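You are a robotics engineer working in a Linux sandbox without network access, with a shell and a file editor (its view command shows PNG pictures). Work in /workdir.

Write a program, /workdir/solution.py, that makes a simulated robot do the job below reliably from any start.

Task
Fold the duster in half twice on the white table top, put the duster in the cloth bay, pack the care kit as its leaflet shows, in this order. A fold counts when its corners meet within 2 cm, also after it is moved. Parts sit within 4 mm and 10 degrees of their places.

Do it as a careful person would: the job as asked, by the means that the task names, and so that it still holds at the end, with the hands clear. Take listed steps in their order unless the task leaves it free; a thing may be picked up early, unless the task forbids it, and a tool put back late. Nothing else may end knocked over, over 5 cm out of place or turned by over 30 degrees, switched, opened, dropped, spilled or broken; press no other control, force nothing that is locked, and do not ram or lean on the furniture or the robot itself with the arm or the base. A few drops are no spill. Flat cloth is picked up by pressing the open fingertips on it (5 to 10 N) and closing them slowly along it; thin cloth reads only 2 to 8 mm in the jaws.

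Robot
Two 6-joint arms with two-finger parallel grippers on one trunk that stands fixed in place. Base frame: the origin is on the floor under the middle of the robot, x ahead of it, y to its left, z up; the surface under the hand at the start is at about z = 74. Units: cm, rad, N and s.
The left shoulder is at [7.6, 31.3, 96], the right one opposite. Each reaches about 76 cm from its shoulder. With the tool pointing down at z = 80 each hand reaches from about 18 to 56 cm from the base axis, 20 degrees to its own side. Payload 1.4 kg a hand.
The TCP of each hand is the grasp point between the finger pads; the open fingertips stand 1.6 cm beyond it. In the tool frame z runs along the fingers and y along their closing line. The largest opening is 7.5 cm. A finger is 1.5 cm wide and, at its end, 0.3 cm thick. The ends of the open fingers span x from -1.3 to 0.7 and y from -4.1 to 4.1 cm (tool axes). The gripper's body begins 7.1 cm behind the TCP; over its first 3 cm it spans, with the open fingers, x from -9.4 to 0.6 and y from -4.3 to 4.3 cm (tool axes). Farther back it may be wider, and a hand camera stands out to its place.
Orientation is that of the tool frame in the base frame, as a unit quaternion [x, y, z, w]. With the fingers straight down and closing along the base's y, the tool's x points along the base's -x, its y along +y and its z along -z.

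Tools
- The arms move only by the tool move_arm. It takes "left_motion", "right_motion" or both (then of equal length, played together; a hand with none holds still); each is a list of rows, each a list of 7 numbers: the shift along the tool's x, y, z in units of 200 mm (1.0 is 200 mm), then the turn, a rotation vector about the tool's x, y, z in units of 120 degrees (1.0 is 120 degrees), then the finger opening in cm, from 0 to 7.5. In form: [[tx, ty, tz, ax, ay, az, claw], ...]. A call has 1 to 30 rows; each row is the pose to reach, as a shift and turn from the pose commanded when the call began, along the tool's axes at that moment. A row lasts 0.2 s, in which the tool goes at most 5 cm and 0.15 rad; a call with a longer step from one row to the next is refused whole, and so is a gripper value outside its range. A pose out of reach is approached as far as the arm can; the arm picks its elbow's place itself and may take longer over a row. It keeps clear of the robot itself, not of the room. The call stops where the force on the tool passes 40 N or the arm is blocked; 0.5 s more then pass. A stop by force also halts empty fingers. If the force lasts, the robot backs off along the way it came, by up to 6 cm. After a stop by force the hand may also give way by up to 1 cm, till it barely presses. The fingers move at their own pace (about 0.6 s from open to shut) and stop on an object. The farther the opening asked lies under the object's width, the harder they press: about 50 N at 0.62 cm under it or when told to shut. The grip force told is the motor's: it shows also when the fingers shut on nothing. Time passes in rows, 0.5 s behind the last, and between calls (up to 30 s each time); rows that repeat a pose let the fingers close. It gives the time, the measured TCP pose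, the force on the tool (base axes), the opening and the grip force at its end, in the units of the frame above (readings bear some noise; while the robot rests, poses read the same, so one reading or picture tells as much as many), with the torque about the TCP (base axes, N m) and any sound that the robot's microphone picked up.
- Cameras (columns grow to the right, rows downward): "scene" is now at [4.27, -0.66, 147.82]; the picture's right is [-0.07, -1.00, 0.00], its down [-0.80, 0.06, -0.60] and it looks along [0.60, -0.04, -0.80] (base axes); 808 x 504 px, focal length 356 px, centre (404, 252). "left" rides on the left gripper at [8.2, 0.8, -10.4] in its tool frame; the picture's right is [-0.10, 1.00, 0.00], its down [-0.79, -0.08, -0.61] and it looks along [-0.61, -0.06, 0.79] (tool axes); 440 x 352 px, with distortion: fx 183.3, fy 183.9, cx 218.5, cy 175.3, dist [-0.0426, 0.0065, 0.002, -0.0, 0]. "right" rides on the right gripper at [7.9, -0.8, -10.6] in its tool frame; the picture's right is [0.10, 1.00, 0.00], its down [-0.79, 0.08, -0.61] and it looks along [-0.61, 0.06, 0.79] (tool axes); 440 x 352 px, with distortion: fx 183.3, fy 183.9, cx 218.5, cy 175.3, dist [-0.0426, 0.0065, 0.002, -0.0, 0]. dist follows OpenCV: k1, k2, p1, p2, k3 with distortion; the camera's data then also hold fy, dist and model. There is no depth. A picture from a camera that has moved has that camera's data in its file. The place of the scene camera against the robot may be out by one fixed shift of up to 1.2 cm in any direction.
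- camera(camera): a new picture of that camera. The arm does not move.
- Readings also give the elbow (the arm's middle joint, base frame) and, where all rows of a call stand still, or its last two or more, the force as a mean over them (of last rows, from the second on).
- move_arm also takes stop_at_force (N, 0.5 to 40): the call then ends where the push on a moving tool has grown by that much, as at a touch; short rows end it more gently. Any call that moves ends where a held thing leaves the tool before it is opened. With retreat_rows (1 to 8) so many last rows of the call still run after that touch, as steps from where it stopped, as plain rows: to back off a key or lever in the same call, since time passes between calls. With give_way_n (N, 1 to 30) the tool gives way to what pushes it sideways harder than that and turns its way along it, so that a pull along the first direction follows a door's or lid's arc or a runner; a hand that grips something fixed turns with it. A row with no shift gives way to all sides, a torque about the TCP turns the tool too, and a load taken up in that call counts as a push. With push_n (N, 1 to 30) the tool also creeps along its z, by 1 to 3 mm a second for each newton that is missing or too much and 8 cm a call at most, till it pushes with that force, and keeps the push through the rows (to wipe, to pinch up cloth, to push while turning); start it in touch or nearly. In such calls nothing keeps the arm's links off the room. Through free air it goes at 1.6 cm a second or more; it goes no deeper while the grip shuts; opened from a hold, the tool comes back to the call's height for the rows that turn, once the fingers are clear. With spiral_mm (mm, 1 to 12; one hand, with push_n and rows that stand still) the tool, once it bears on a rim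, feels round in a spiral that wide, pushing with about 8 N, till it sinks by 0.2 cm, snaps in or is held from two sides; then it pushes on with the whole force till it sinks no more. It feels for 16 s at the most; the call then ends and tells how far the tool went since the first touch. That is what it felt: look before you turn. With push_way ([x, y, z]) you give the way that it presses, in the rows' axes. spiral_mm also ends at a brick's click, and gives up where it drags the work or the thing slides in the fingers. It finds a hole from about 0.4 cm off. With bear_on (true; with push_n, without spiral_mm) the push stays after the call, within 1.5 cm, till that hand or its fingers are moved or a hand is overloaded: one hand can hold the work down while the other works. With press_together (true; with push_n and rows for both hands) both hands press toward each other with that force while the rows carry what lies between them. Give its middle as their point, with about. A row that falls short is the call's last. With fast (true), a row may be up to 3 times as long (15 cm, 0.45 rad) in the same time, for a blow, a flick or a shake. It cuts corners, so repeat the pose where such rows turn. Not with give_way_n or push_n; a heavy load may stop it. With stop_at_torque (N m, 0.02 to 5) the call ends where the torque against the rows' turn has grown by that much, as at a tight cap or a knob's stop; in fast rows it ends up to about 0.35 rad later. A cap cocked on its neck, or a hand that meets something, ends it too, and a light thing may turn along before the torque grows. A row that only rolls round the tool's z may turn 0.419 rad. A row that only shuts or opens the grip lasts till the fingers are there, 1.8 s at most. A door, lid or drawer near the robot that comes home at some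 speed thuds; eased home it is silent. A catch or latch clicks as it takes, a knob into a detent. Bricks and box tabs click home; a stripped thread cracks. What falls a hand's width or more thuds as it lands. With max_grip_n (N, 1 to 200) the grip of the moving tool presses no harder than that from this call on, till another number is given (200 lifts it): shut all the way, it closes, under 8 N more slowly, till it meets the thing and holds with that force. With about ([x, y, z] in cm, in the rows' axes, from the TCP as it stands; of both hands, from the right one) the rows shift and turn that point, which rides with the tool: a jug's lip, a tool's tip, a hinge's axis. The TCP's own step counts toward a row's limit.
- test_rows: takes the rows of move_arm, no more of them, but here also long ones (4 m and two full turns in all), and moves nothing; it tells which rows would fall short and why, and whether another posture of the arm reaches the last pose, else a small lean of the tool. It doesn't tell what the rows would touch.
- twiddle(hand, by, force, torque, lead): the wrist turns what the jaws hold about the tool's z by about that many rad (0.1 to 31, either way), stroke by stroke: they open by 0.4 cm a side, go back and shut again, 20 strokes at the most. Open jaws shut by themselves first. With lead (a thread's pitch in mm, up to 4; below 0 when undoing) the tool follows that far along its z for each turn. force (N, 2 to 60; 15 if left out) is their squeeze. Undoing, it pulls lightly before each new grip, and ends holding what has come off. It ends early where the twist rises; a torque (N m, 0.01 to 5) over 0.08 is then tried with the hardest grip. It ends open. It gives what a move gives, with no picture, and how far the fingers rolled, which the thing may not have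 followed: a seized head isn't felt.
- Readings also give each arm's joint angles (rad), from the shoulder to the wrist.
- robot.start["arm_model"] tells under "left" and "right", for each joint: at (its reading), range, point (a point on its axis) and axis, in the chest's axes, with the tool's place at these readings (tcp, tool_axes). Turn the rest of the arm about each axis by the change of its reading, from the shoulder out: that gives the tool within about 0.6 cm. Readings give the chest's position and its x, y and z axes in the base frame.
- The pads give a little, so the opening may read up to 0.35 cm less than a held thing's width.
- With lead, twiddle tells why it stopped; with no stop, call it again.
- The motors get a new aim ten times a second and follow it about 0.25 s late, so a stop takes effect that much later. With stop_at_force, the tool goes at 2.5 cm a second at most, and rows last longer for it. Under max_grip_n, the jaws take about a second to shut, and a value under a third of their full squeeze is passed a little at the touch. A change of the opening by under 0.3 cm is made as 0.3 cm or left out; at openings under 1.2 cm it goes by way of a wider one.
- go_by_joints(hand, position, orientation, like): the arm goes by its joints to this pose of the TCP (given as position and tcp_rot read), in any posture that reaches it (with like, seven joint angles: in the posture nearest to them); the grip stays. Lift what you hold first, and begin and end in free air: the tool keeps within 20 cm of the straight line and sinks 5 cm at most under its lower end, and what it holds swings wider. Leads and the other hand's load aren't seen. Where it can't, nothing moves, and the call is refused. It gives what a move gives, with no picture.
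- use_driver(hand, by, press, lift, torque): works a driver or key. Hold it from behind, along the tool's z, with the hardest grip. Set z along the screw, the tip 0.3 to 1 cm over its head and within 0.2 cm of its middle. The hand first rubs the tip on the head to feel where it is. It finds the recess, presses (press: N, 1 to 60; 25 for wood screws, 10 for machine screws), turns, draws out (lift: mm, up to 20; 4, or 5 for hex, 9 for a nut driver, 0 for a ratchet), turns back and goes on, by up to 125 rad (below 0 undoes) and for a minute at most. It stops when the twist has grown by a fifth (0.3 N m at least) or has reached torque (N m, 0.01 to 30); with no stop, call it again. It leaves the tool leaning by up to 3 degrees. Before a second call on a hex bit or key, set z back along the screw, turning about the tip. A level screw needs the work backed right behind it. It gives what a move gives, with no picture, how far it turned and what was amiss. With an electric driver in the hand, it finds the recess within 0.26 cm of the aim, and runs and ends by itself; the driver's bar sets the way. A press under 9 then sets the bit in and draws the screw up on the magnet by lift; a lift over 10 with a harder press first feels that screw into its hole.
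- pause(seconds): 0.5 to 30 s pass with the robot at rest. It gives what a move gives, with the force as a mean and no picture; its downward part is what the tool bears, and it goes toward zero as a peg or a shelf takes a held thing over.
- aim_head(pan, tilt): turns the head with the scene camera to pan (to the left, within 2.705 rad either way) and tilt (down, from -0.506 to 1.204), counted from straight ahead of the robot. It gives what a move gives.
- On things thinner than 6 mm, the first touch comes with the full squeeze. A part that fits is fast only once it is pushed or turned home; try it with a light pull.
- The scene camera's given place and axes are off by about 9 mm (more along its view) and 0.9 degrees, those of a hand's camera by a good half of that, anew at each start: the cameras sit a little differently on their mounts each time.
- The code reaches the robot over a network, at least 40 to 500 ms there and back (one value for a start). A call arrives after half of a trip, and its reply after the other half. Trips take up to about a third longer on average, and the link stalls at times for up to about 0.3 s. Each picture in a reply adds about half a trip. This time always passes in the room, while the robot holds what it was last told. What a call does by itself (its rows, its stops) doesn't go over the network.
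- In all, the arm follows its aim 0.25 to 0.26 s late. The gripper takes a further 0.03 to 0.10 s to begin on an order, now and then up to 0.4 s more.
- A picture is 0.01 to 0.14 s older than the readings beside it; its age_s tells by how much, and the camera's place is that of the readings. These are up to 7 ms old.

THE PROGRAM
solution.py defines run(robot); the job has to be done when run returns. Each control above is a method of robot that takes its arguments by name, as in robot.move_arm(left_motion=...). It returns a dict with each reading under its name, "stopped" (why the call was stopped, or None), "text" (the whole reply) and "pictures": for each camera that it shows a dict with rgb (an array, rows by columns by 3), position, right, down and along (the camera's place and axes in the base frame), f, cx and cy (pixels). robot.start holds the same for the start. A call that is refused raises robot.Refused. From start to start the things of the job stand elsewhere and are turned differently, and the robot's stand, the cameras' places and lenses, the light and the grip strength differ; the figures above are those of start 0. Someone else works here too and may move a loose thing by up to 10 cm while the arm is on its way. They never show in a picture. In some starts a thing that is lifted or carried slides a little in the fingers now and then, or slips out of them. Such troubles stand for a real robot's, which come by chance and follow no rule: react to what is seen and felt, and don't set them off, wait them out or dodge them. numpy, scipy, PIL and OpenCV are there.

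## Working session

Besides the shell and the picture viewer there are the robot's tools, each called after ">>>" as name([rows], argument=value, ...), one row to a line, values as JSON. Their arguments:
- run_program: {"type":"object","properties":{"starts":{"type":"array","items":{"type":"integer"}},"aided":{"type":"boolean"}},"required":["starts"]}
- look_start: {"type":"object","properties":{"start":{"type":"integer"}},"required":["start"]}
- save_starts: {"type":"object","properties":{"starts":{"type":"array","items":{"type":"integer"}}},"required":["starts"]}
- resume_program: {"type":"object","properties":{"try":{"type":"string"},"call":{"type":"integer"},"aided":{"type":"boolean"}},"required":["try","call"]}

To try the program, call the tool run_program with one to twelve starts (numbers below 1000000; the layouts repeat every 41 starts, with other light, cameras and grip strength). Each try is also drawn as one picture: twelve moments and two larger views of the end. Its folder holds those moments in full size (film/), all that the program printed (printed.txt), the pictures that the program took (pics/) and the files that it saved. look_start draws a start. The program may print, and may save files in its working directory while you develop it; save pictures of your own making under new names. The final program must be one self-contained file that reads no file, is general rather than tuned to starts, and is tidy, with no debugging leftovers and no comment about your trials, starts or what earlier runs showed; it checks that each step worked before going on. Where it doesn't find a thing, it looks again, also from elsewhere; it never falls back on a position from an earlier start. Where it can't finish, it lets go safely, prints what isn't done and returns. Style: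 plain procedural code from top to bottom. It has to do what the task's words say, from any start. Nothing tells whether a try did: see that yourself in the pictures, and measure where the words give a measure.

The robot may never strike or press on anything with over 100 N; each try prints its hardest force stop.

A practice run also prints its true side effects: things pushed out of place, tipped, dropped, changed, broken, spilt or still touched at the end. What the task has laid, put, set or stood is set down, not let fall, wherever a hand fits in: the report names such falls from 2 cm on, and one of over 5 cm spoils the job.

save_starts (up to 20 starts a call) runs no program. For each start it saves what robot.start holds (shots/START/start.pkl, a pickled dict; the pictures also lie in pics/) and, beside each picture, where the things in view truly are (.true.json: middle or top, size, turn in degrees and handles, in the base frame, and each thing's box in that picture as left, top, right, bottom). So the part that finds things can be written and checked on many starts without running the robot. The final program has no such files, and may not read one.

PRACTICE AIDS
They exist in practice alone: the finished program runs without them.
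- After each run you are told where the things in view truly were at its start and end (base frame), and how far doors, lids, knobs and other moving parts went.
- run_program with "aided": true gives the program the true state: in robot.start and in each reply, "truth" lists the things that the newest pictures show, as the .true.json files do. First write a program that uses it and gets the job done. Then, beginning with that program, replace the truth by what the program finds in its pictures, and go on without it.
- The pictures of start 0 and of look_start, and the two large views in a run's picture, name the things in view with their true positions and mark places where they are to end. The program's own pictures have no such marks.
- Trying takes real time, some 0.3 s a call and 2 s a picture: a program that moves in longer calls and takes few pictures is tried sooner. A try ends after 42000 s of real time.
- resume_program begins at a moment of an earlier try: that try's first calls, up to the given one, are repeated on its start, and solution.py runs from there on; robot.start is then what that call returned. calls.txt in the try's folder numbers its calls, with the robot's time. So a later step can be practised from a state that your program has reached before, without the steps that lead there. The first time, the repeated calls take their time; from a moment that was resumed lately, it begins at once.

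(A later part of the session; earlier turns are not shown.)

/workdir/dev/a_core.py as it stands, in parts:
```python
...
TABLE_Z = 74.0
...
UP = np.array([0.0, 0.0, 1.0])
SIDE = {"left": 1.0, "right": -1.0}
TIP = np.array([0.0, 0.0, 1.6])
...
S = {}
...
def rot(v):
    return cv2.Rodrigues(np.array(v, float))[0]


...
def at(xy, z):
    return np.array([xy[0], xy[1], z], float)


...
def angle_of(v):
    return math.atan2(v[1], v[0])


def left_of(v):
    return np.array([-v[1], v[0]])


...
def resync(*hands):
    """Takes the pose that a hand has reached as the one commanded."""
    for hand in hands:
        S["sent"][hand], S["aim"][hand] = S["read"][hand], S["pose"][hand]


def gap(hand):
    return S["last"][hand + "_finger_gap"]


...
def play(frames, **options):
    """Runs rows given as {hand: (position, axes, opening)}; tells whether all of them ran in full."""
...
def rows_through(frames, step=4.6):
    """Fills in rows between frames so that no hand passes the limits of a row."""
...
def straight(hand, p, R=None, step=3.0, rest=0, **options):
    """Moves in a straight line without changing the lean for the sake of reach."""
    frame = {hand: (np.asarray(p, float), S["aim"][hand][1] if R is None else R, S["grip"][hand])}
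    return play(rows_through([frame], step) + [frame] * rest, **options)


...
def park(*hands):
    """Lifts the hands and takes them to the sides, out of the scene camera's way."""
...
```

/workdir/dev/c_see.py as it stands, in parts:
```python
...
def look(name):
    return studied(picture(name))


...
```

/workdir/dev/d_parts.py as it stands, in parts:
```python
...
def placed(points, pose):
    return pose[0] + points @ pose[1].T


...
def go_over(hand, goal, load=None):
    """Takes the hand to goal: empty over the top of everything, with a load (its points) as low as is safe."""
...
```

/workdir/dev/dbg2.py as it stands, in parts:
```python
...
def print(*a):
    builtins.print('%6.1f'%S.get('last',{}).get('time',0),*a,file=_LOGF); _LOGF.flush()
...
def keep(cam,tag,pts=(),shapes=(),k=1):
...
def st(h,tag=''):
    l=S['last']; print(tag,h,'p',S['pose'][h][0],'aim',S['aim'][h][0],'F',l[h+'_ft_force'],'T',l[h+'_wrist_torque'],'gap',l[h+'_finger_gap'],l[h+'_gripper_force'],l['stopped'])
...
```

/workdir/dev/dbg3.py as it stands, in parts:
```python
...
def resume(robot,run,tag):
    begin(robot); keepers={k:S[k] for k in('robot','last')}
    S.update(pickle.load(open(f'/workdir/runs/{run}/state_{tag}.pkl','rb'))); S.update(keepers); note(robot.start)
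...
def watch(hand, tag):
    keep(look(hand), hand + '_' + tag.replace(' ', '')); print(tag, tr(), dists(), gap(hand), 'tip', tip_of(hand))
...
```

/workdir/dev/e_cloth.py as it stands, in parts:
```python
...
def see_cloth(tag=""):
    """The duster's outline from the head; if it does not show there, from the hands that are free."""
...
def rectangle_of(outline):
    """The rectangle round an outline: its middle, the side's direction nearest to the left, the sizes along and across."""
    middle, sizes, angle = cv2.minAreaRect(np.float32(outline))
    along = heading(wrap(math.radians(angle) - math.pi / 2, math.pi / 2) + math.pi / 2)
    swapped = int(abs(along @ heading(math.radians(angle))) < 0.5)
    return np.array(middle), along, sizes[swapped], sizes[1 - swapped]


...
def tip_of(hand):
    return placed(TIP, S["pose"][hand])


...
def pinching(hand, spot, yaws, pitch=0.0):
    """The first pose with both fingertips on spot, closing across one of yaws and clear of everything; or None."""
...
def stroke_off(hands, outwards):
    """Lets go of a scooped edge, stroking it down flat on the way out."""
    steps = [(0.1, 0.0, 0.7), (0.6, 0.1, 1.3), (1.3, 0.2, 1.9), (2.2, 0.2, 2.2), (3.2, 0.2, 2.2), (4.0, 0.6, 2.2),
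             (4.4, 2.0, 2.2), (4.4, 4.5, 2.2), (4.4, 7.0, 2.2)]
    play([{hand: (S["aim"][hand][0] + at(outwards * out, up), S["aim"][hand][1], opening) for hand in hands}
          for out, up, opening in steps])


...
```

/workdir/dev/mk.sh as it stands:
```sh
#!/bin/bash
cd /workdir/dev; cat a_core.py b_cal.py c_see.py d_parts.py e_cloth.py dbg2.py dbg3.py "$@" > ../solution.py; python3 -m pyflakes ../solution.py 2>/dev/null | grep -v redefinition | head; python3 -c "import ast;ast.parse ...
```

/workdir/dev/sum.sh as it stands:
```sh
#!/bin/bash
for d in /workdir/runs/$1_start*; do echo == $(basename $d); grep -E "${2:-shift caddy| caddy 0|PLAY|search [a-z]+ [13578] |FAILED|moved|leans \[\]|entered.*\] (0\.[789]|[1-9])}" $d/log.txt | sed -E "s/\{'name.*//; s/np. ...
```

View /tmp/m.png

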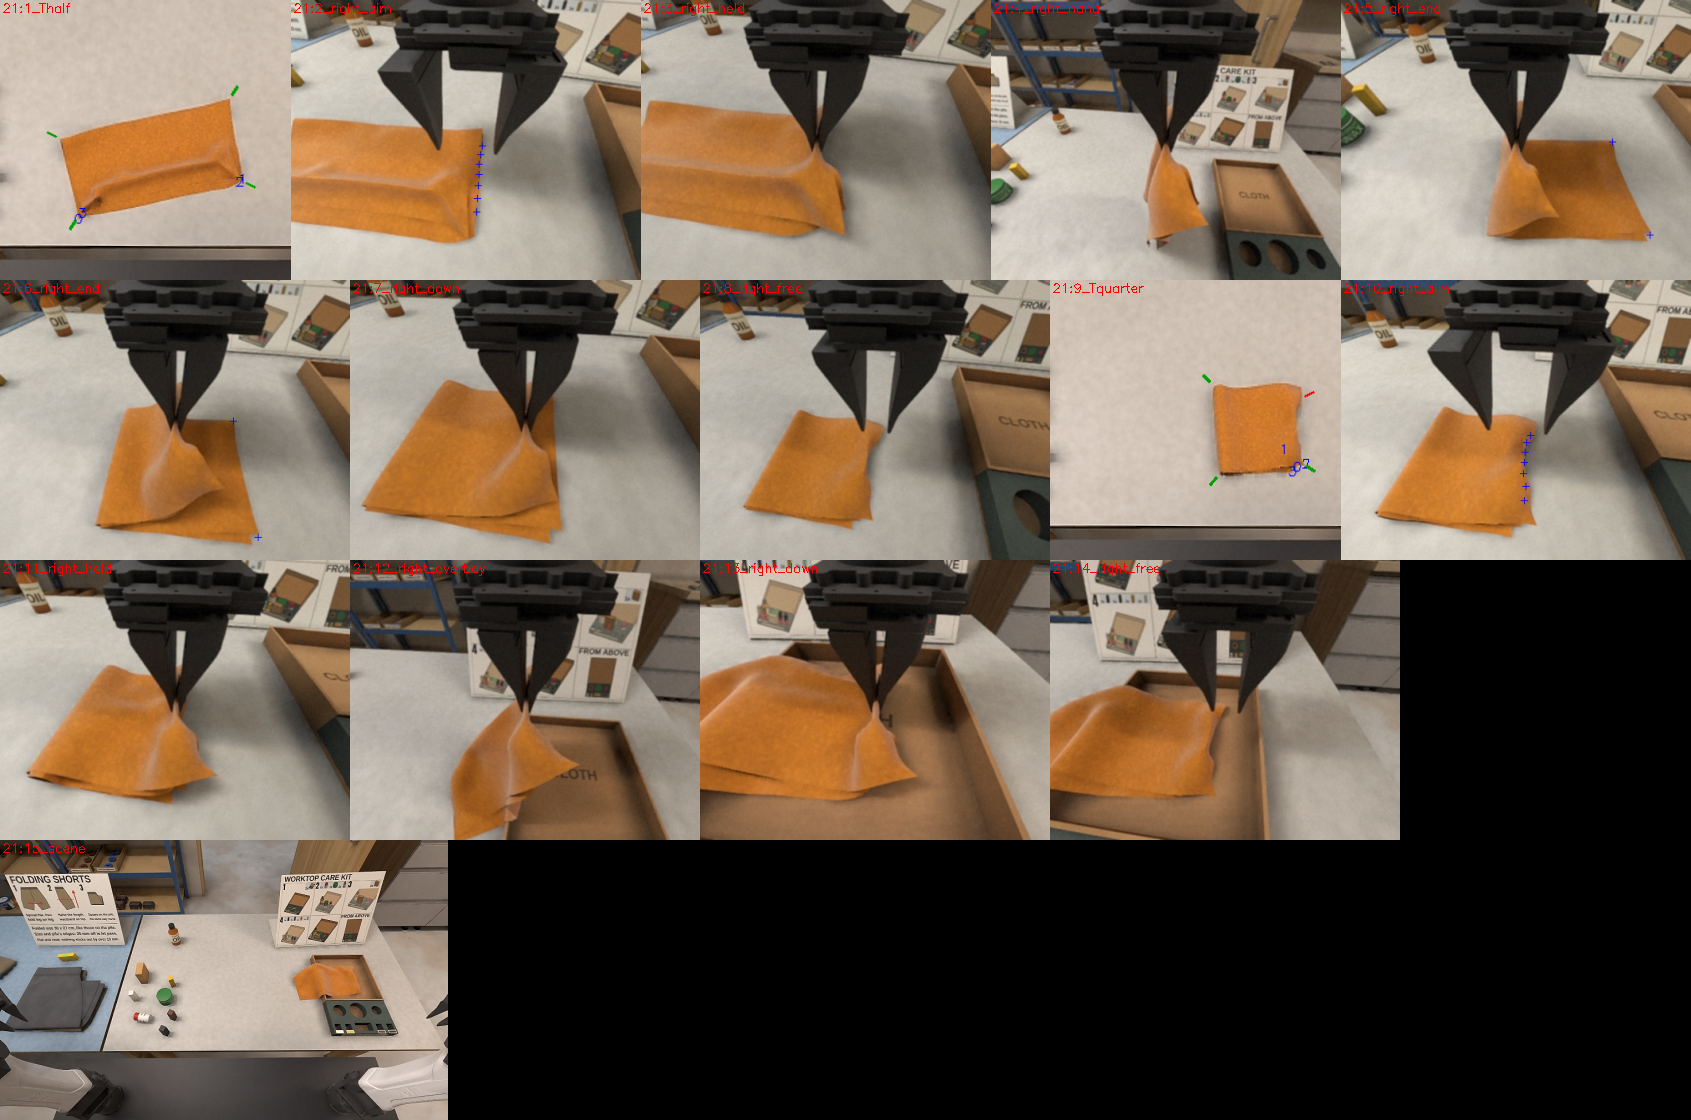

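```bash
cd /workdir && grep -n "" runs/031_start21/calls.txt | sed -n '320,332p' | cut -c1-100; tail -n 45 runs/031_start21/calls.txt | head -n 30 | tr '\n' ';'
cat > dev/g5.py <<'EOF'

def trial(hand, spot, yaw, opening, t, force, tag, step=0.4, lift=5):
    pose = pinching(hand, spot, [yaw])
    S['grip'][hand] = opening
    tipped = lambda w: pose[1] @ rot([-math.asin(t / max(w, 1.6)), 0, 0])
    at_w = lambda w, up: (placed(TIP, pose) + UP * up - tipped(w) @ TIP, tipped(w))
    go_over(hand, at_w(opening, 5))
    play(rows_through([{hand: (*at_w(opening, up), opening)} for up in (3.0, 1.5, 0.7)], 3.0))
    def press(ws, k0):
        R = S['aim'][hand][1]
        base = S['aim'][hand][0] - at_w(S['grip'][hand], 0)[0]
        rows = [{hand: (at_w(w, -0.04 * (k + 1))[0] + base, tipped(w), float(w))} for k, w in enumerate(ws)]
        return play(rows, push_n=force, push_way=[float(v) for v in R.T @ -UP])
    press([opening] * 4, 0); st(hand, tag + ' down'); keep(look(hand), tag + '_down')
    print('  roll', np.degrees(math.asin(S['pose'][hand][1][2, 1])), 'tip', tip_of(hand))
    ws = list(np.arange(opening - step, 0.5, -step))
    press(ws[:len(ws) // 2], 0); st(hand, tag + ' half'); keep(look(hand), tag + '_half')
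    press(ws[len(ws) // 2:] + [0, 0], 0); st(hand, tag + ' shut')
    straight(hand, S['aim'][hand][0] + UP * (lift + 2), pose[1], step=2.0, rest=1); resync(hand)
    watch(hand, tag + '_up')
    straight(hand, at(tip_of(hand), TABLE_Z + 1.2) - pose[1] @ TIP, step=2.0)

def run(robot):
    resume(robot, '026_start21', 'half'); resync(*SIDE); S['grip'] = {h: gap(h) for h in SIDE}
    outline = see_cloth('quarter'); middle, along, length, width = rectangle_of(outline)
    ahead = -left_of(along); yaw = angle_of(ahead)
    trial('right', np.array([37.9, -22.7]), yaw, 5.5, 0.45, 6, 'open'); stroke_off(['right'], -along)
    trial('right', middle + along * (length / 2 - 1.6), yaw, 5.5, -0.25, 6, 'crease'); stroke_off(['right'], along)
    park('right'); see_cloth('end')
EOF
dev/mk.sh g5.py
```

```text
320:320 557.0 s camera
321:321 559.3 s move_arm
322:322 559.8 s camera
323:323 562.0 s move_arm
324:324 562.5 s camera
325:325 565.5 s move_arm
326:326 566.0 s camera
327:327 569.9 s move_arm
328:328 570.4 s camera
329:329 571.3 s test_rows
330:330 571.8 s test_rows
331:331 572.3 s test_rows
332:332 572.7 s test_rows
303 524.0 s camera;304 525.8 s pause;305 526.3 s camera;306 527.3 s test_rows;307 527.8 s test_rows;308 528.3 s test_rows;309 528.8 s test_rows;310 529.2 s test_rows;311 533.2 s move_arm;312 533.8 s camera;313 535.8 s move_arm;314 545.0 s move_arm;315 546.6 s move_arm;316 547.2 s camera;317 550.7 s move_arm;318 551.1 s camera;319 556.6 s move_arm;320 557.0 s camera;321 559.3 s move_arm;322 559.8 s camera;323 562.0 s move_arm;324 562.5 s camera;325 565.5 s move_arm;326 566.0 s camera;327 569.9 s move_arm;328 570.4 s camera;329 571.3 s test_rows;330 571.8 s test_rows;331 572.3 s test_rows;332 572.7 s test_rows;
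```

>>> resume_program(try="031_start21", call=327, aided=true)

```text
start 21: the program ran to its end; ended at 619 s after 30 calls; force stops 0; side effects: none; picture: runs/032_start21/film.png
truly, at the start (base frame, cm): duster middle [49.1, -17.2, 76.3], its own corners [[45.2, -20.5, 74.1], [53.9, -25.7, 74.1], [45.2, -21.4, 78.3], [41.5, -6.6, 74.1]], 22% lying open; white table top top [56.0, -17.0, 74.0], turned -90.0 degrees; cloth bay top [49.5, -49.5, 74.4], turned -90.0 degrees; worktop oil bottle middle [71.4, 22.9, 79.6], turned 135.0 degrees; green beeswax tin middle [40.9, 23.1, 76.3], turned 171.0 degrees; touch up pot middle [25.3, 14.3, 76.9], turned -159.0 degrees; cork block middle [42.9, 14.0, 77.7], turned 141.0 degrees; brown filler stick middle [51.7, -2.6, 77.0], turned 117.0 degrees; white filler stick middle [28.0, 3.3, 77.0], turned -165.0 degrees; black filler stick middle [53.1, 10.6, 77.0], turned 133.0 degrees; yellow filler stick middle [47.5, 21.4, 77.0], turned -62.0 degrees; folded shorts middle [41.0, 63.8, 76.4], turned -89.0 degrees; folded shorts middle [40.4, 62.9, 74.8], turned -91.0 degrees; care kit caddy middle [43.1, -49.5, 75.7], turned -90.0 degrees
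truly, at the end (base frame, cm): duster middle [37.1, -17.1, 74.5], its own corners [[30.8, -22.9, 74.1], [33.4, -22.0, 74.2], [30.3, -25.4, 74.1], [29.1, -20.7, 74.4]], 26% lying open; white table top top [56.0, -17.0, 74.0], turned -90.0 degrees; cloth bay top [49.5, -49.5, 74.4], turned -90.0 degrees; worktop oil bottle middle [71.4, 22.9, 79.6], turned 135.0 degrees; green beeswax tin middle [40.9, 23.1, 76.3], turned 171.0 degrees; touch up pot middle [32.8, 30.6, 75.6], turned 171.0 degrees; cork block middle [51.2, 33.7, 77.7], turned -176.0 degrees; brown filler stick middle [33.0, 19.2, 77.0], turned 159.0 degrees; white filler stick middle [41.1, 35.3, 77.0], turned -82.0 degrees; black filler stick middle [27.2, 21.2, 77.0], turned 158.0 degrees; yellow filler stick middle [47.5, 21.4, 77.0], turned -62.0 degrees; care kit caddy middle [43.1, -49.5, 75.7], turned -90.0 degrees; folded shorts middle [41.0, 63.8, 76.4], turned -89.0 degrees; folded shorts middle [40.4, 62.9, 74.8], turned -91.0 degrees
```

```bash
cd /workdir; cat runs/032_start21/log.txt | sed -E "s/np.float64//g; s/array//g" | cut -c1-230; tail -n 5 runs/032_start21/printed.txt; CROP=1 python3 dev/tops.py 032 . 300
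```

```text
 569.9 top 1 quarter ([[31.0, -24.6, 74.3], [34.0, -22.4, 74.3], [31.4, -26.1, 74.1], [30.1, -23.9, 74.2]], 0.26, 76.1) area 208 [3.7, 4.5, 2.6, 1.1, 1.6, 4.2]
 580.7 open down right p [ 38.05 -22.74  75.98] aim [ 38.05 -22.74  75.98] F [0.7, 0.3, 4.3] T [-0.13, 0.0, 0.0] gap 5.49 0.1 None
 580.7   roll 4.7193504936289035 tip [ 38.05 -22.61  74.38]
 583.5 open half right p [ 38.15 -23.06  75.93] aim [ 38.15 -23.06  75.93] F [-0.4, -0.4, 7.2] T [-0.17, 0.01, -0.06] gap 2.99 0.0 None
 587.0 open shut right p [ 38.07 -23.09  76.03] aim [ 38.07 -23.09  76.03] F [-0.2, -3.2, 8.4] T [0.13, -0.03, -0.01] gap 0.61 36.9 None
 589.0 open_up ([[31.0, -25.7, 77.5], [34.3, -24.3, 78.2], [31.6, -25.8, 81.3], [29.7, -24.6, 74.7]], 0.22, 81.6) [3.7, 4.4, 7.0, 3.3, 3.8, 5.8] 0.34 tip [ 37.73 -22.95  79.56]
 600.5 crease down right p [ 37.4  -11.71  75.94] aim [ 37.4  -11.71  75.94] F [-0.6, 0.3, 4.0] T [-0.1, 0.01, -0.02] gap 5.47 0.0 None
 600.5   roll -2.9430114998900647 tip [ 37.41 -11.8   74.34]
 603.4 crease half right p [ 37.41 -12.07  75.95] aim [ 37.41 -12.07  75.95] F [-0.6, -1.1, 7.8] T [0.07, -0.07, 0.01] gap 3.1 0.0 None
 606.7 crease shut right p [ 37.77 -12.17  76.92] aim [ 37.77 -12.17  76.92] F [-0.5, -0.4, 11.7] T [-0.09, 0.0, 0.02] gap 0.29 56.8 None
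 608.8 crease_up ([[31.1, -22.3, 74.1], [33.6, -21.2, 74.2], [30.4, -24.5, 74.1], [29.3, -20.2, 74.4]], 0.22, 79.9) [2.7, 4.6, 4.4, 2.8, 2.3, 4.4] 0.19 tip [ 37.42 -11.68  79.65]
 618.3 top 8 end ([[30.8, -22.9, 74.1], [33.4, -22.0, 74.2], [30.3, -25.4, 74.1], [29.1, -20.7, 74.4]], 0.26, 76.8) area 218 [2.8, 4.6, 4.9, 2.8, 2.5, 4.5]
```

View /tmp/m.png

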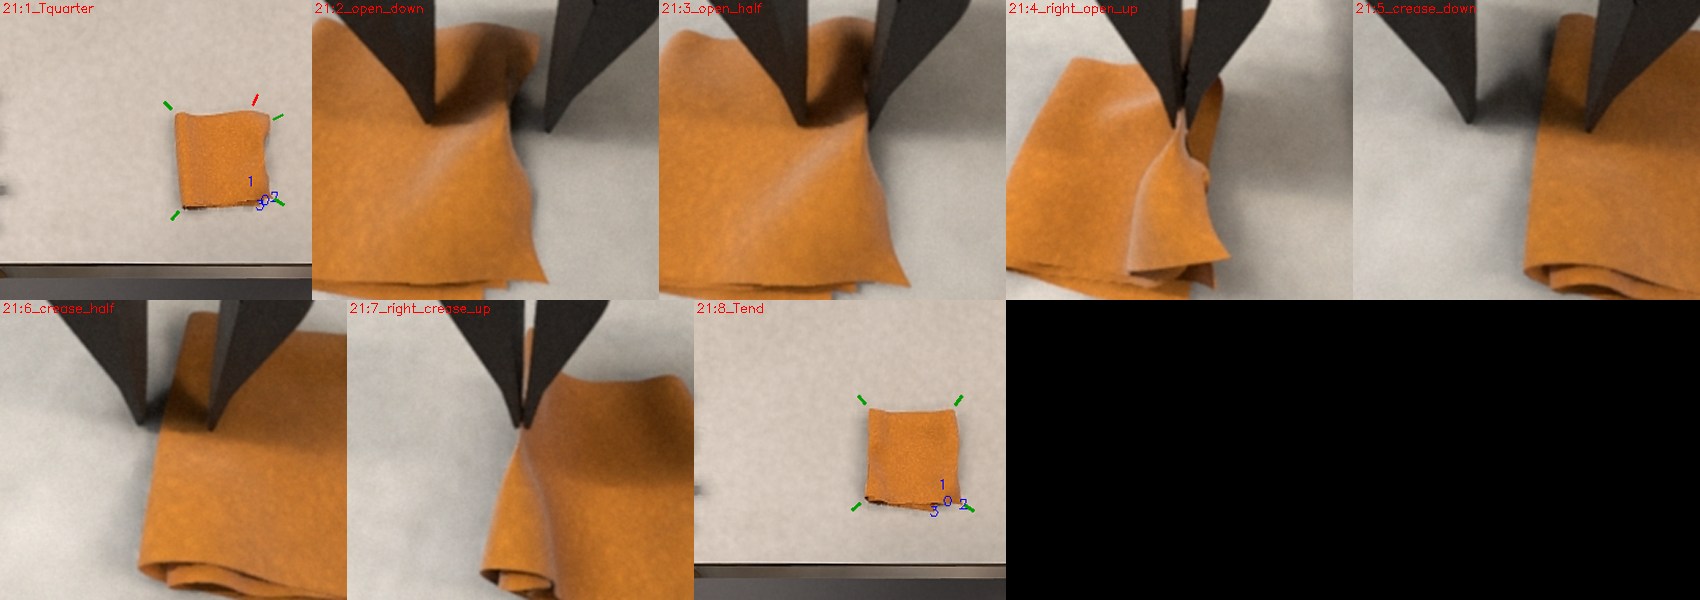

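```bash
cd /workdir && cat > dev/g5.py <<'EOF'
import glob
def trial(hand, spot, yaw, opening, t, force, tag, step=0.4, lift=9, pitch=0.0, wmin=1.6, travel_in=0.0):
    pose = pinching(hand, spot, [yaw], pitch)
    S['grip'][hand] = opening
    tipped = lambda w: pose[1] @ rot([-math.asin(t / max(w, wmin)), 0, 0])
    at_w = lambda w, up: (placed(TIP, pose) + UP * up - tipped(w) @ TIP + pose[1][:, 1] * travel_in * (opening - w) / 2, tipped(w))
    go_over(hand, at_w(opening, 5))
    play(rows_through([{hand: (*at_w(opening, up), opening)} for up in (3.0, 1.5, 0.7)], 3.0))
    ws = [opening] * 6 + list(np.arange(opening - step, 0.5, -step)) + [0, 0]
    rows = [{hand: (*at_w(w, 0.7 - 0.04 * (k + 1)), float(w))} for k, w in enumerate(ws)]
    play(rows, push_n=force, push_way=[float(v) for v in tipped(opening).T @ -UP]); st(hand, tag + ' shut')
    S['grip'][hand] = 0
    straight(hand, S['aim'][hand][0] + UP * (lift + 2), pose[1], step=2.0, rest=1); resync(hand)
    watch(hand, tag + '_up')

def run(robot):
    resume(robot, '026_start21', 'half'); resync(*SIDE); S['grip'] = {h: gap(h) for h in SIDE}
    n = max(int(p.split('/')[-1][:3]) for p in glob.glob('/workdir/runs/0*/log.txt'.replace('/log.txt', '')) if glob.glob(p + '/calls.txt')) - 32
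    print('variant', n)
    middle = np.array([37.56, -17.3]); yaw = 0.05
    if n == 0: trial('right', middle, yaw, 7.0, 0, 14, 'centre14')
    if n == 1: trial('right', np.array([37.9, -22.2]), yaw, 7.0, 0.0, 14, 'open14')
    if n == 2: trial('right', np.array([37.9, -22.2]), yaw, 7.0, 0.7, 8, 'roll7')
    if n == 3: trial('right', np.array([32.8, -22.7]), 0.85, 7.4, 0.0, 8, 'corner')
EOF
dev/mk.sh g5.py
```

```text
(no output)
```

>>> resume_program(try="031_start21", call=327, aided=true)

```text
start 21: the program ran to its end; ended at 588 s after 10 calls; force stops 0; side effects: ck cloth is still touched; picture: runs/033_start21/film.png
truly, at the start (base frame, cm): duster middle [49.1, -17.2, 76.3], its own corners [[45.2, -20.5, 74.1], [53.9, -25.7, 74.1], [45.2, -21.4, 78.3], [41.5, -6.6, 74.1]], 22% lying open; white table top top [56.0, -17.0, 74.0], turned -90.0 degrees; cloth bay top [49.5, -49.5, 74.4], turned -90.0 degrees; worktop oil bottle middle [71.4, 22.9, 79.6], turned 135.0 degrees; green beeswax tin middle [40.9, 23.1, 76.3], turned 171.0 degrees; touch up pot middle [25.3, 14.3, 76.9], turned -159.0 degrees; cork block middle [42.9, 14.0, 77.7], turned 141.0 degrees; brown filler stick middle [51.7, -2.6, 77.0], turned 117.0 degrees; white filler stick middle [28.0, 3.3, 77.0], turned -165.0 degrees; black filler stick middle [53.1, 10.6, 77.0], turned 133.0 degrees; yellow filler stick middle [47.5, 21.4, 77.0], turned -62.0 degrees; folded shorts middle [41.0, 63.8, 76.4], turned -89.0 degrees; folded shorts middle [40.4, 62.9, 74.8], turned -91.0 degrees; care kit caddy middle [43.1, -49.5, 75.7], turned -90.0 degrees
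truly, at the end (base frame, cm): duster middle [36.9, -18.0, 76.8], its own corners [[31.1, -23.1, 74.5], [33.9, -20.3, 74.2], [31.6, -22.5, 76.4], [30.1, -23.8, 74.7]], 19% lying open; white table top top [56.0, -17.0, 74.0], turned -90.0 degrees; worktop oil bottle middle [71.4, 22.9, 79.6], turned 135.0 degrees; green beeswax tin middle [40.9, 23.1, 76.3], turned 171.0 degrees; touch up pot middle [32.8, 30.6, 75.6], turned 171.0 degrees; cork block middle [51.2, 33.7, 77.7], turned -176.0 degrees; brown filler stick middle [33.0, 19.2, 77.0], turned 159.0 degrees; white filler stick middle [41.1, 35.3, 77.0], turned -82.0 degrees; black filler stick middle [27.2, 21.2, 77.0], turned 158.0 degrees; yellow filler stick middle [47.5, 21.4, 77.0], turned -62.0 degrees; care kit caddy middle [43.1, -49.5, 75.7], turned -90.0 degrees; folded shorts middle [41.0, 63.8, 76.4], turned -89.0 degrees; folded shorts middle [40.4, 62.9, 74.8], turned -91.0 degrees
```

>>> resume_program(try="031_start21", call=327, aided=true)

```text
start 21: the program ran to its end; ended at 592 s after 10 calls; force stops 0; side effects: ck cloth is still touched; picture: runs/034_start21/film.png
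truly, at the start (base frame, cm): duster middle [49.1, -17.2, 76.3], its own corners [[45.2, -20.5, 74.1], [53.9, -25.7, 74.1], [45.2, -21.4, 78.3], [41.5, -6.6, 74.1]], 22% lying open; white table top top [56.0, -17.0, 74.0], turned -90.0 degrees; cloth bay top [49.5, -49.5, 74.4], turned -90.0 degrees; worktop oil bottle middle [71.4, 22.9, 79.6], turned 135.0 degrees; green beeswax tin middle [40.9, 23.1, 76.3], turned 171.0 degrees; touch up pot middle [25.3, 14.3, 76.9], turned -159.0 degrees; cork block middle [42.9, 14.0, 77.7], turned 141.0 degrees; brown filler stick middle [51.7, -2.6, 77.0], turned 117.0 degrees; white filler stick middle [28.0, 3.3, 77.0], turned -165.0 degrees; black filler stick middle [53.1, 10.6, 77.0], turned 133.0 degrees; yellow filler stick middle [47.5, 21.4, 77.0], turned -62.0 degrees; folded shorts middle [41.0, 63.8, 76.4], turned -89.0 degrees; folded shorts middle [40.4, 62.9, 74.8], turned -91.0 degrees; care kit caddy middle [43.1, -49.5, 75.7], turned -90.0 degrees
truly, at the end (base frame, cm): duster middle [37.3, -20.0, 77.3], its own corners [[33.2, -26.4, 74.2], [35.9, -24.7, 81.9], [33.1, -25.2, 86.2], [31.7, -25.3, 74.4]], 20% lying open; white table top top [56.0, -17.0, 74.0], turned -90.0 degrees; cloth bay top [49.5, -49.5, 74.4], turned -90.0 degrees; worktop oil bottle middle [71.4, 22.9, 79.6], turned 135.0 degrees; green beeswax tin middle [40.9, 23.1, 76.3], turned 171.0 degrees; touch up pot middle [32.8, 30.6, 75.6], turned 171.0 degrees; cork block middle [51.2, 33.7, 77.7], turned -176.0 degrees; brown filler stick middle [33.0, 19.2, 77.0], turned 159.0 degrees; white filler stick middle [41.1, 35.3, 77.0], turned -82.0 degrees; black filler stick middle [27.2, 21.2, 77.0], turned 158.0 degrees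; yellow filler stick middle [47.5, 21.4, 77.0], turned -62.0 degrees; care kit caddy middle [43.1, -49.5, 75.7], turned -90.0 degrees; folded shorts middle [41.0, 63.8, 76.4], turned -89.0 degrees; folded shorts middle [40.4, 62.9, 74.8], turned -91.0 degrees
```

>>> resume_program(try="031_start21", call=327, aided=true)

```text
start 21: the program ran to its end; ended at 592 s after 10 calls; force stops 0; side effects: ck cloth is still touched; picture: runs/035_start21/film.png
truly, at the start (base frame, cm): duster middle [49.1, -17.2, 76.3], its own corners [[45.2, -20.5, 74.1], [53.9, -25.7, 74.1], [45.2, -21.4, 78.3], [41.5, -6.6, 74.1]], 22% lying open; white table top top [56.0, -17.0, 74.0], turned -90.0 degrees; cloth bay top [49.5, -49.5, 74.4], turned -90.0 degrees; worktop oil bottle middle [71.4, 22.9, 79.6], turned 135.0 degrees; green beeswax tin middle [40.9, 23.1, 76.3], turned 171.0 degrees; touch up pot middle [25.3, 14.3, 76.9], turned -159.0 degrees; cork block middle [42.9, 14.0, 77.7], turned 141.0 degrees; brown filler stick middle [51.7, -2.6, 77.0], turned 117.0 degrees; white filler stick middle [28.0, 3.3, 77.0], turned -165.0 degrees; black filler stick middle [53.1, 10.6, 77.0], turned 133.0 degrees; yellow filler stick middle [47.5, 21.4, 77.0], turned -62.0 degrees; folded shorts middle [41.0, 63.8, 76.4], turned -89.0 degrees; folded shorts middle [40.4, 62.9, 74.8], turned -91.0 degrees; care kit caddy middle [43.1, -49.5, 75.7], turned -90.0 degrees
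truly, at the end (base frame, cm): duster middle [37.0, -19.1, 76.9], its own corners [[30.9, -24.0, 74.4], [34.5, -24.3, 81.3], [31.6, -26.0, 84.4], [30.1, -23.3, 74.4]], 22% lying open; white table top top [56.0, -17.0, 74.0], turned -90.0 degrees; cloth bay top [49.5, -49.5, 74.4], turned -90.0 degrees; worktop oil bottle middle [71.4, 22.9, 79.6], turned 135.0 degrees; green beeswax tin middle [40.9, 23.1, 76.3], turned 171.0 degrees; touch up pot middle [32.8, 30.6, 75.6], turned 171.0 degrees; cork block middle [51.2, 33.7, 77.7], turned -176.0 degrees; brown filler stick middle [33.0, 19.2, 77.0], turned 159.0 degrees; white filler stick middle [41.1, 35.3, 77.0], turned -82.0 degrees; black filler stick middle [27.2, 21.2, 77.0], turned 158.0 degrees; yellow filler stick middle [47.5, 21.4, 77.0], turned -62.0 degrees; care kit caddy middle [43.1, -49.5, 75.7], turned -90.0 degrees; folded shorts middle [41.0, 63.8, 76.4], turned -89.0 degrees; folded shorts middle [40.4, 62.9, 74.8], turned -91.0 degrees; care kit leaflet middle [77.7, -44.3, 87.3], turned -87.0 degrees
```

>>> resume_program(try="031_start21", call=327, aided=true)

```text
start 21: the program ran to its end; ended at 597 s after 10 calls; force stops 0; side effects: ck cloth is still touched; picture: runs/036_start21/film.png
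truly, at the start (base frame, cm): duster middle [49.1, -17.2, 76.3], its own corners [[45.2, -20.5, 74.1], [53.9, -25.7, 74.1], [45.2, -21.4, 78.3], [41.5, -6.6, 74.1]], 22% lying open; white table top top [56.0, -17.0, 74.0], turned -90.0 degrees; cloth bay top [49.5, -49.5, 74.4], turned -90.0 degrees; worktop oil bottle middle [71.4, 22.9, 79.6], turned 135.0 degrees; green beeswax tin middle [40.9, 23.1, 76.3], turned 171.0 degrees; touch up pot middle [25.3, 14.3, 76.9], turned -159.0 degrees; cork block middle [42.9, 14.0, 77.7], turned 141.0 degrees; brown filler stick middle [51.7, -2.6, 77.0], turned 117.0 degrees; white filler stick middle [28.0, 3.3, 77.0], turned -165.0 degrees; black filler stick middle [53.1, 10.6, 77.0], turned 133.0 degrees; yellow filler stick middle [47.5, 21.4, 77.0], turned -62.0 degrees; folded shorts middle [41.0, 63.8, 76.4], turned -89.0 degrees; folded shorts middle [40.4, 62.9, 74.8], turned -91.0 degrees; care kit caddy middle [43.1, -49.5, 75.7], turned -90.0 degrees
truly, at the end (base frame, cm): duster middle [35.9, -18.9, 79.3], its own corners [[33.0, -22.4, 86.0], [34.0, -21.2, 84.4], [31.2, -26.3, 85.3], [29.9, -25.6, 75.1]], 18% lying open; white table top top [56.0, -17.0, 74.0], turned -90.0 degrees; cloth bay top [49.5, -49.5, 74.4], turned -90.0 degrees; worktop oil bottle middle [71.4, 22.9, 79.6], turned 135.0 degrees; green beeswax tin middle [40.9, 23.1, 76.3], turned 171.0 degrees; touch up pot middle [32.8, 30.6, 75.6], turned 171.0 degrees; cork block middle [51.2, 33.7, 77.7], turned -176.0 degrees; brown filler stick middle [33.0, 19.2, 77.0], turned 159.0 degrees; white filler stick middle [41.1, 35.3, 77.0], turned -82.0 degrees; black filler stick middle [27.2, 21.2, 77.0], turned 158.0 degrees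; yellow filler stick middle [47.5, 21.4, 77.0], turned -62.0 degrees; care kit caddy middle [43.1, -49.5, 75.7], turned -90.0 degrees; folded shorts middle [41.0, 63.8, 76.4], turned -89.0 degrees; folded shorts middle [40.4, 62.9, 74.8], turned -91.0 degrees
```

```bash
cd /workdir; cat runs/03[3-6]_start21/log.txt | sed -E "s/np.float64//g; s/array//g" | cut -c1-230; PACK=1 python3 dev/tops.py '03[3-6]' . 300
```

```text
 569.9 variant 0
 584.5 centre14 shut right p [ 37.84 -17.22  75.87] aim [ 37.84 -17.22  75.87] F [-1.4, 0.1, 16.6] T [-0.05, 0.01, -0.02] gap 1.23 52.5 None
 587.0 centre14_up ([[31.1, -23.1, 74.5], [33.9, -20.3, 74.2], [31.6, -22.5, 76.4], [30.1, -23.8, 74.7]], 0.19, 83.7) [4.0, 3.9, 2.6, 1.2, 2.1, 5.2] 1.22 tip [ 37.32 -17.47  81.97]
 569.9 variant 1
 588.8 open14 shut right p [ 37.9  -21.37  75.92] aim [ 37.9  -21.37  75.92] F [-0.8, -0.8, 15.2] T [0.12, 0.01, -0.03] gap 0.82 15.9 None
 591.2 open14_up ([[33.2, -26.4, 74.2], [35.9, -24.7, 81.9], [33.1, -25.3, 86.2], [31.7, -25.3, 74.4]], 0.2, 86.2) [8.3, 5.2, 11.9, 1.9, 12.1, 8.6] 0.24 tip [ 37.53 -21.91  82.38]
 569.9 variant 2
 588.8 roll7 shut right p [ 38.3  -22.81  75.76] aim [ 38.3  -22.81  75.76] F [-1.6, -1.5, 9.9] T [-0.03, 0.05, 0.0] gap 0.46 18.2 None
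 591.2 roll7_up ([[30.9, -24.0, 74.4], [34.5, -24.3, 81.3], [31.6, -26.0, 84.4], [30.1, -23.3, 74.4]], 0.22, 84.7) [7.8, 4.6, 10.5, 1.1, 10.2, 8.2] 0.46 tip [ 37.77 -22.68  83.  ]
 569.9 variant 3
 593.4 corner shut right p [ 32.68 -22.54  75.99] aim [ 32.68 -22.54  75.99] F [-0.1, 1.0, 9.2] T [0.09, 0.0, -0.01] gap 0.62 9.4 None
 595.9 corner_up ([[33.0, -22.4, 86.0], [34.0, -21.2, 84.4], [31.2, -26.3, 85.3], [29.9, -25.6, 75.1]], 0.18, 86.2) [2.2, 5.9, 10.3, 11.8, 4.4, 11.1] 0.56 tip [ 32.42 -22.7   83.86]
```

View /tmp/m.png

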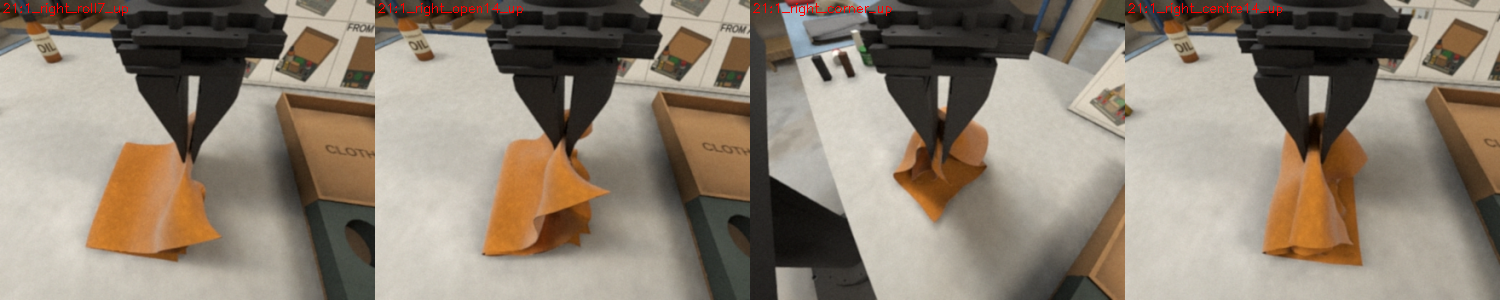

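```bash
cd /workdir
python3 - <<'EOF'
s = open('dev/g5.py').read()
s = s[:s.index("    if n == 0")] + '''    if n == 4: trial('right', np.array([37.9, -22.35]), yaw, 6.5, 0.35, 8, 'sweep35', travel_in=1.0, wmin=2.0)
    if n == 5: trial('right', np.array([37.9, -22.35]), yaw, 6.5, 0.6, 8, 'sweep60', travel_in=1.15, wmin=2.5)
'''
open('dev/g5.py', 'w').write(s)
EOF
dev/mk.sh g5.py
```

```text
(no output)
```

>>> resume_program(try="031_start21", call=327, aided=true)

```text
start 21: the program ran to its end; ended at 587 s after 10 calls; force stops 0; side effects: ck cloth is still touched; picture: runs/037_start21/film.png
truly, at the start (base frame, cm): duster middle [49.1, -17.2, 76.3], its own corners [[45.2, -20.5, 74.1], [53.9, -25.7, 74.1], [45.2, -21.4, 78.3], [41.5, -6.6, 74.1]], 22% lying open; white table top top [56.0, -17.0, 74.0], turned -90.0 degrees; cloth bay top [49.5, -49.5, 74.4], turned -90.0 degrees; worktop oil bottle middle [71.4, 22.9, 79.6], turned 135.0 degrees; green beeswax tin middle [40.9, 23.1, 76.3], turned 171.0 degrees; touch up pot middle [25.3, 14.3, 76.9], turned -159.0 degrees; cork block middle [42.9, 14.0, 77.7], turned 141.0 degrees; brown filler stick middle [51.7, -2.6, 77.0], turned 117.0 degrees; white filler stick middle [28.0, 3.3, 77.0], turned -165.0 degrees; black filler stick middle [53.1, 10.6, 77.0], turned 133.0 degrees; yellow filler stick middle [47.5, 21.4, 77.0], turned -62.0 degrees; folded shorts middle [41.0, 63.8, 76.4], turned -89.0 degrees; folded shorts middle [40.4, 62.9, 74.8], turned -91.0 degrees; care kit caddy middle [43.1, -49.5, 75.7], turned -90.0 degrees
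truly, at the end (base frame, cm): duster middle [37.1, -17.4, 77.6], its own corners [[32.8, -23.5, 74.2], [35.8, -22.3, 82.5], [34.9, -25.2, 85.8], [31.1, -22.2, 74.4]], 20% lying open; white table top top [56.0, -17.0, 74.0], turned -90.0 degrees; cloth bay top [49.5, -49.5, 74.4], turned -90.0 degrees; worktop oil bottle middle [71.4, 22.9, 79.6], turned 135.0 degrees; green beeswax tin middle [40.9, 23.1, 76.3], turned 171.0 degrees; touch up pot middle [32.8, 30.6, 75.6], turned 171.0 degrees; cork block middle [51.2, 33.7, 77.7], turned -176.0 degrees; brown filler stick middle [33.0, 19.2, 77.0], turned 159.0 degrees; white filler stick middle [41.1, 35.3, 77.0], turned -82.0 degrees; black filler stick middle [27.2, 21.2, 77.0], turned 158.0 degrees; yellow filler stick middle [47.5, 21.4, 77.0], turned -62.0 degrees; care kit caddy middle [43.1, -49.5, 75.7], turned -90.0 degrees; folded shorts middle [41.0, 63.8, 76.4], turned -89.0 degrees; folded shorts middle [40.4, 62.9, 74.8], turned -91.0 degrees
```

>>> resume_program(try="031_start21", call=327, aided=true)

```text
start 21: the program ran to its end; ended at 587 s after 10 calls; force stops 0; side effects: ck cloth is still touched; picture: runs/038_start21/film.png
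truly, at the start (base frame, cm): duster middle [49.1, -17.2, 76.3], its own corners [[45.2, -20.5, 74.1], [53.9, -25.7, 74.1], [45.2, -21.4, 78.3], [41.5, -6.6, 74.1]], 22% lying open; white table top top [56.0, -17.0, 74.0], turned -90.0 degrees; cloth bay top [49.5, -49.5, 74.4], turned -90.0 degrees; worktop oil bottle middle [71.4, 22.9, 79.6], turned 135.0 degrees; green beeswax tin middle [40.9, 23.1, 76.3], turned 171.0 degrees; touch up pot middle [25.3, 14.3, 76.9], turned -159.0 degrees; cork block middle [42.9, 14.0, 77.7], turned 141.0 degrees; brown filler stick middle [51.7, -2.6, 77.0], turned 117.0 degrees; white filler stick middle [28.0, 3.3, 77.0], turned -165.0 degrees; black filler stick middle [53.1, 10.6, 77.0], turned 133.0 degrees; yellow filler stick middle [47.5, 21.4, 77.0], turned -62.0 degrees; folded shorts middle [41.0, 63.8, 76.4], turned -89.0 degrees; folded shorts middle [40.4, 62.9, 74.8], turned -91.0 degrees; care kit caddy middle [43.1, -49.5, 75.7], turned -90.0 degrees
truly, at the end (base frame, cm): duster middle [36.9, -17.4, 78.2], its own corners [[31.4, -22.4, 82.5], [34.5, -20.4, 82.2], [33.6, -24.2, 84.5], [28.3, -21.5, 74.7]], 21% lying open; white table top top [56.0, -17.0, 74.0], turned -90.0 degrees; cloth bay top [49.5, -49.5, 74.4], turned -90.0 degrees; worktop oil bottle middle [71.4, 22.9, 79.6], turned 135.0 degrees; green beeswax tin middle [40.9, 23.1, 76.3], turned 171.0 degrees; touch up pot middle [32.8, 30.6, 75.6], turned 171.0 degrees; cork block middle [51.2, 33.7, 77.7], turned -176.0 degrees; brown filler stick middle [33.0, 19.2, 77.0], turned 159.0 degrees; white filler stick middle [41.1, 35.3, 77.0], turned -82.0 degrees; black filler stick middle [27.2, 21.2, 77.0], turned 158.0 degrees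; yellow filler stick middle [47.5, 21.4, 77.0], turned -62.0 degrees; care kit caddy middle [43.1, -49.5, 75.7], turned -90.0 degrees; folded shorts middle [41.0, 63.8, 76.4], turned -89.0 degrees; folded shorts middle [40.4, 62.9, 74.8], turned -91.0 degrees
```

```bash
cd /workdir; cat runs/03[7-8]_start21/log.txt | sed -E "s/np.float64//g; s/array//g" | cut -c1-230; PACK=1 python3 dev/tops.py '03[7-8]' . 400
```

```text
 569.9 variant 4
 583.5 sweep35 shut right p [ 38.2  -19.9   75.92] aim [ 38.2  -19.9   75.92] F [-0.7, -2.1, 10.8] T [0.02, 0.04, 0.0] gap 0.42 13.3 None
 586.0 sweep35_up ([[32.8, -23.5, 74.2], [35.8, -22.3, 82.5], [34.9, -25.2, 85.8], [31.1, -22.2, 74.4]], 0.2, 86.2) [8.9, 4.5, 12.4, 2.1, 11.9, 9.4] 0.29 tip [ 37.6  -19.63  83.15]
 569.9 variant 5
 584.1 sweep60 shut right p [ 38.36 -19.12  76.55] aim [ 38.36 -19.12  76.55] F [0.0, -2.6, 12.4] T [0.1, 0.02, 0.03] gap 0.42 56.9 None
 586.6 sweep60_up ([[31.4, -22.4, 82.5], [34.5, -20.4, 82.2], [33.6, -24.2, 84.5], [28.3, -21.5, 74.7]], 0.21, 85.3) [3.7, 4.5, 11.5, 8.4, 3.5, 9.8] 0.3 tip [ 37.61 -18.91  83.28]
```

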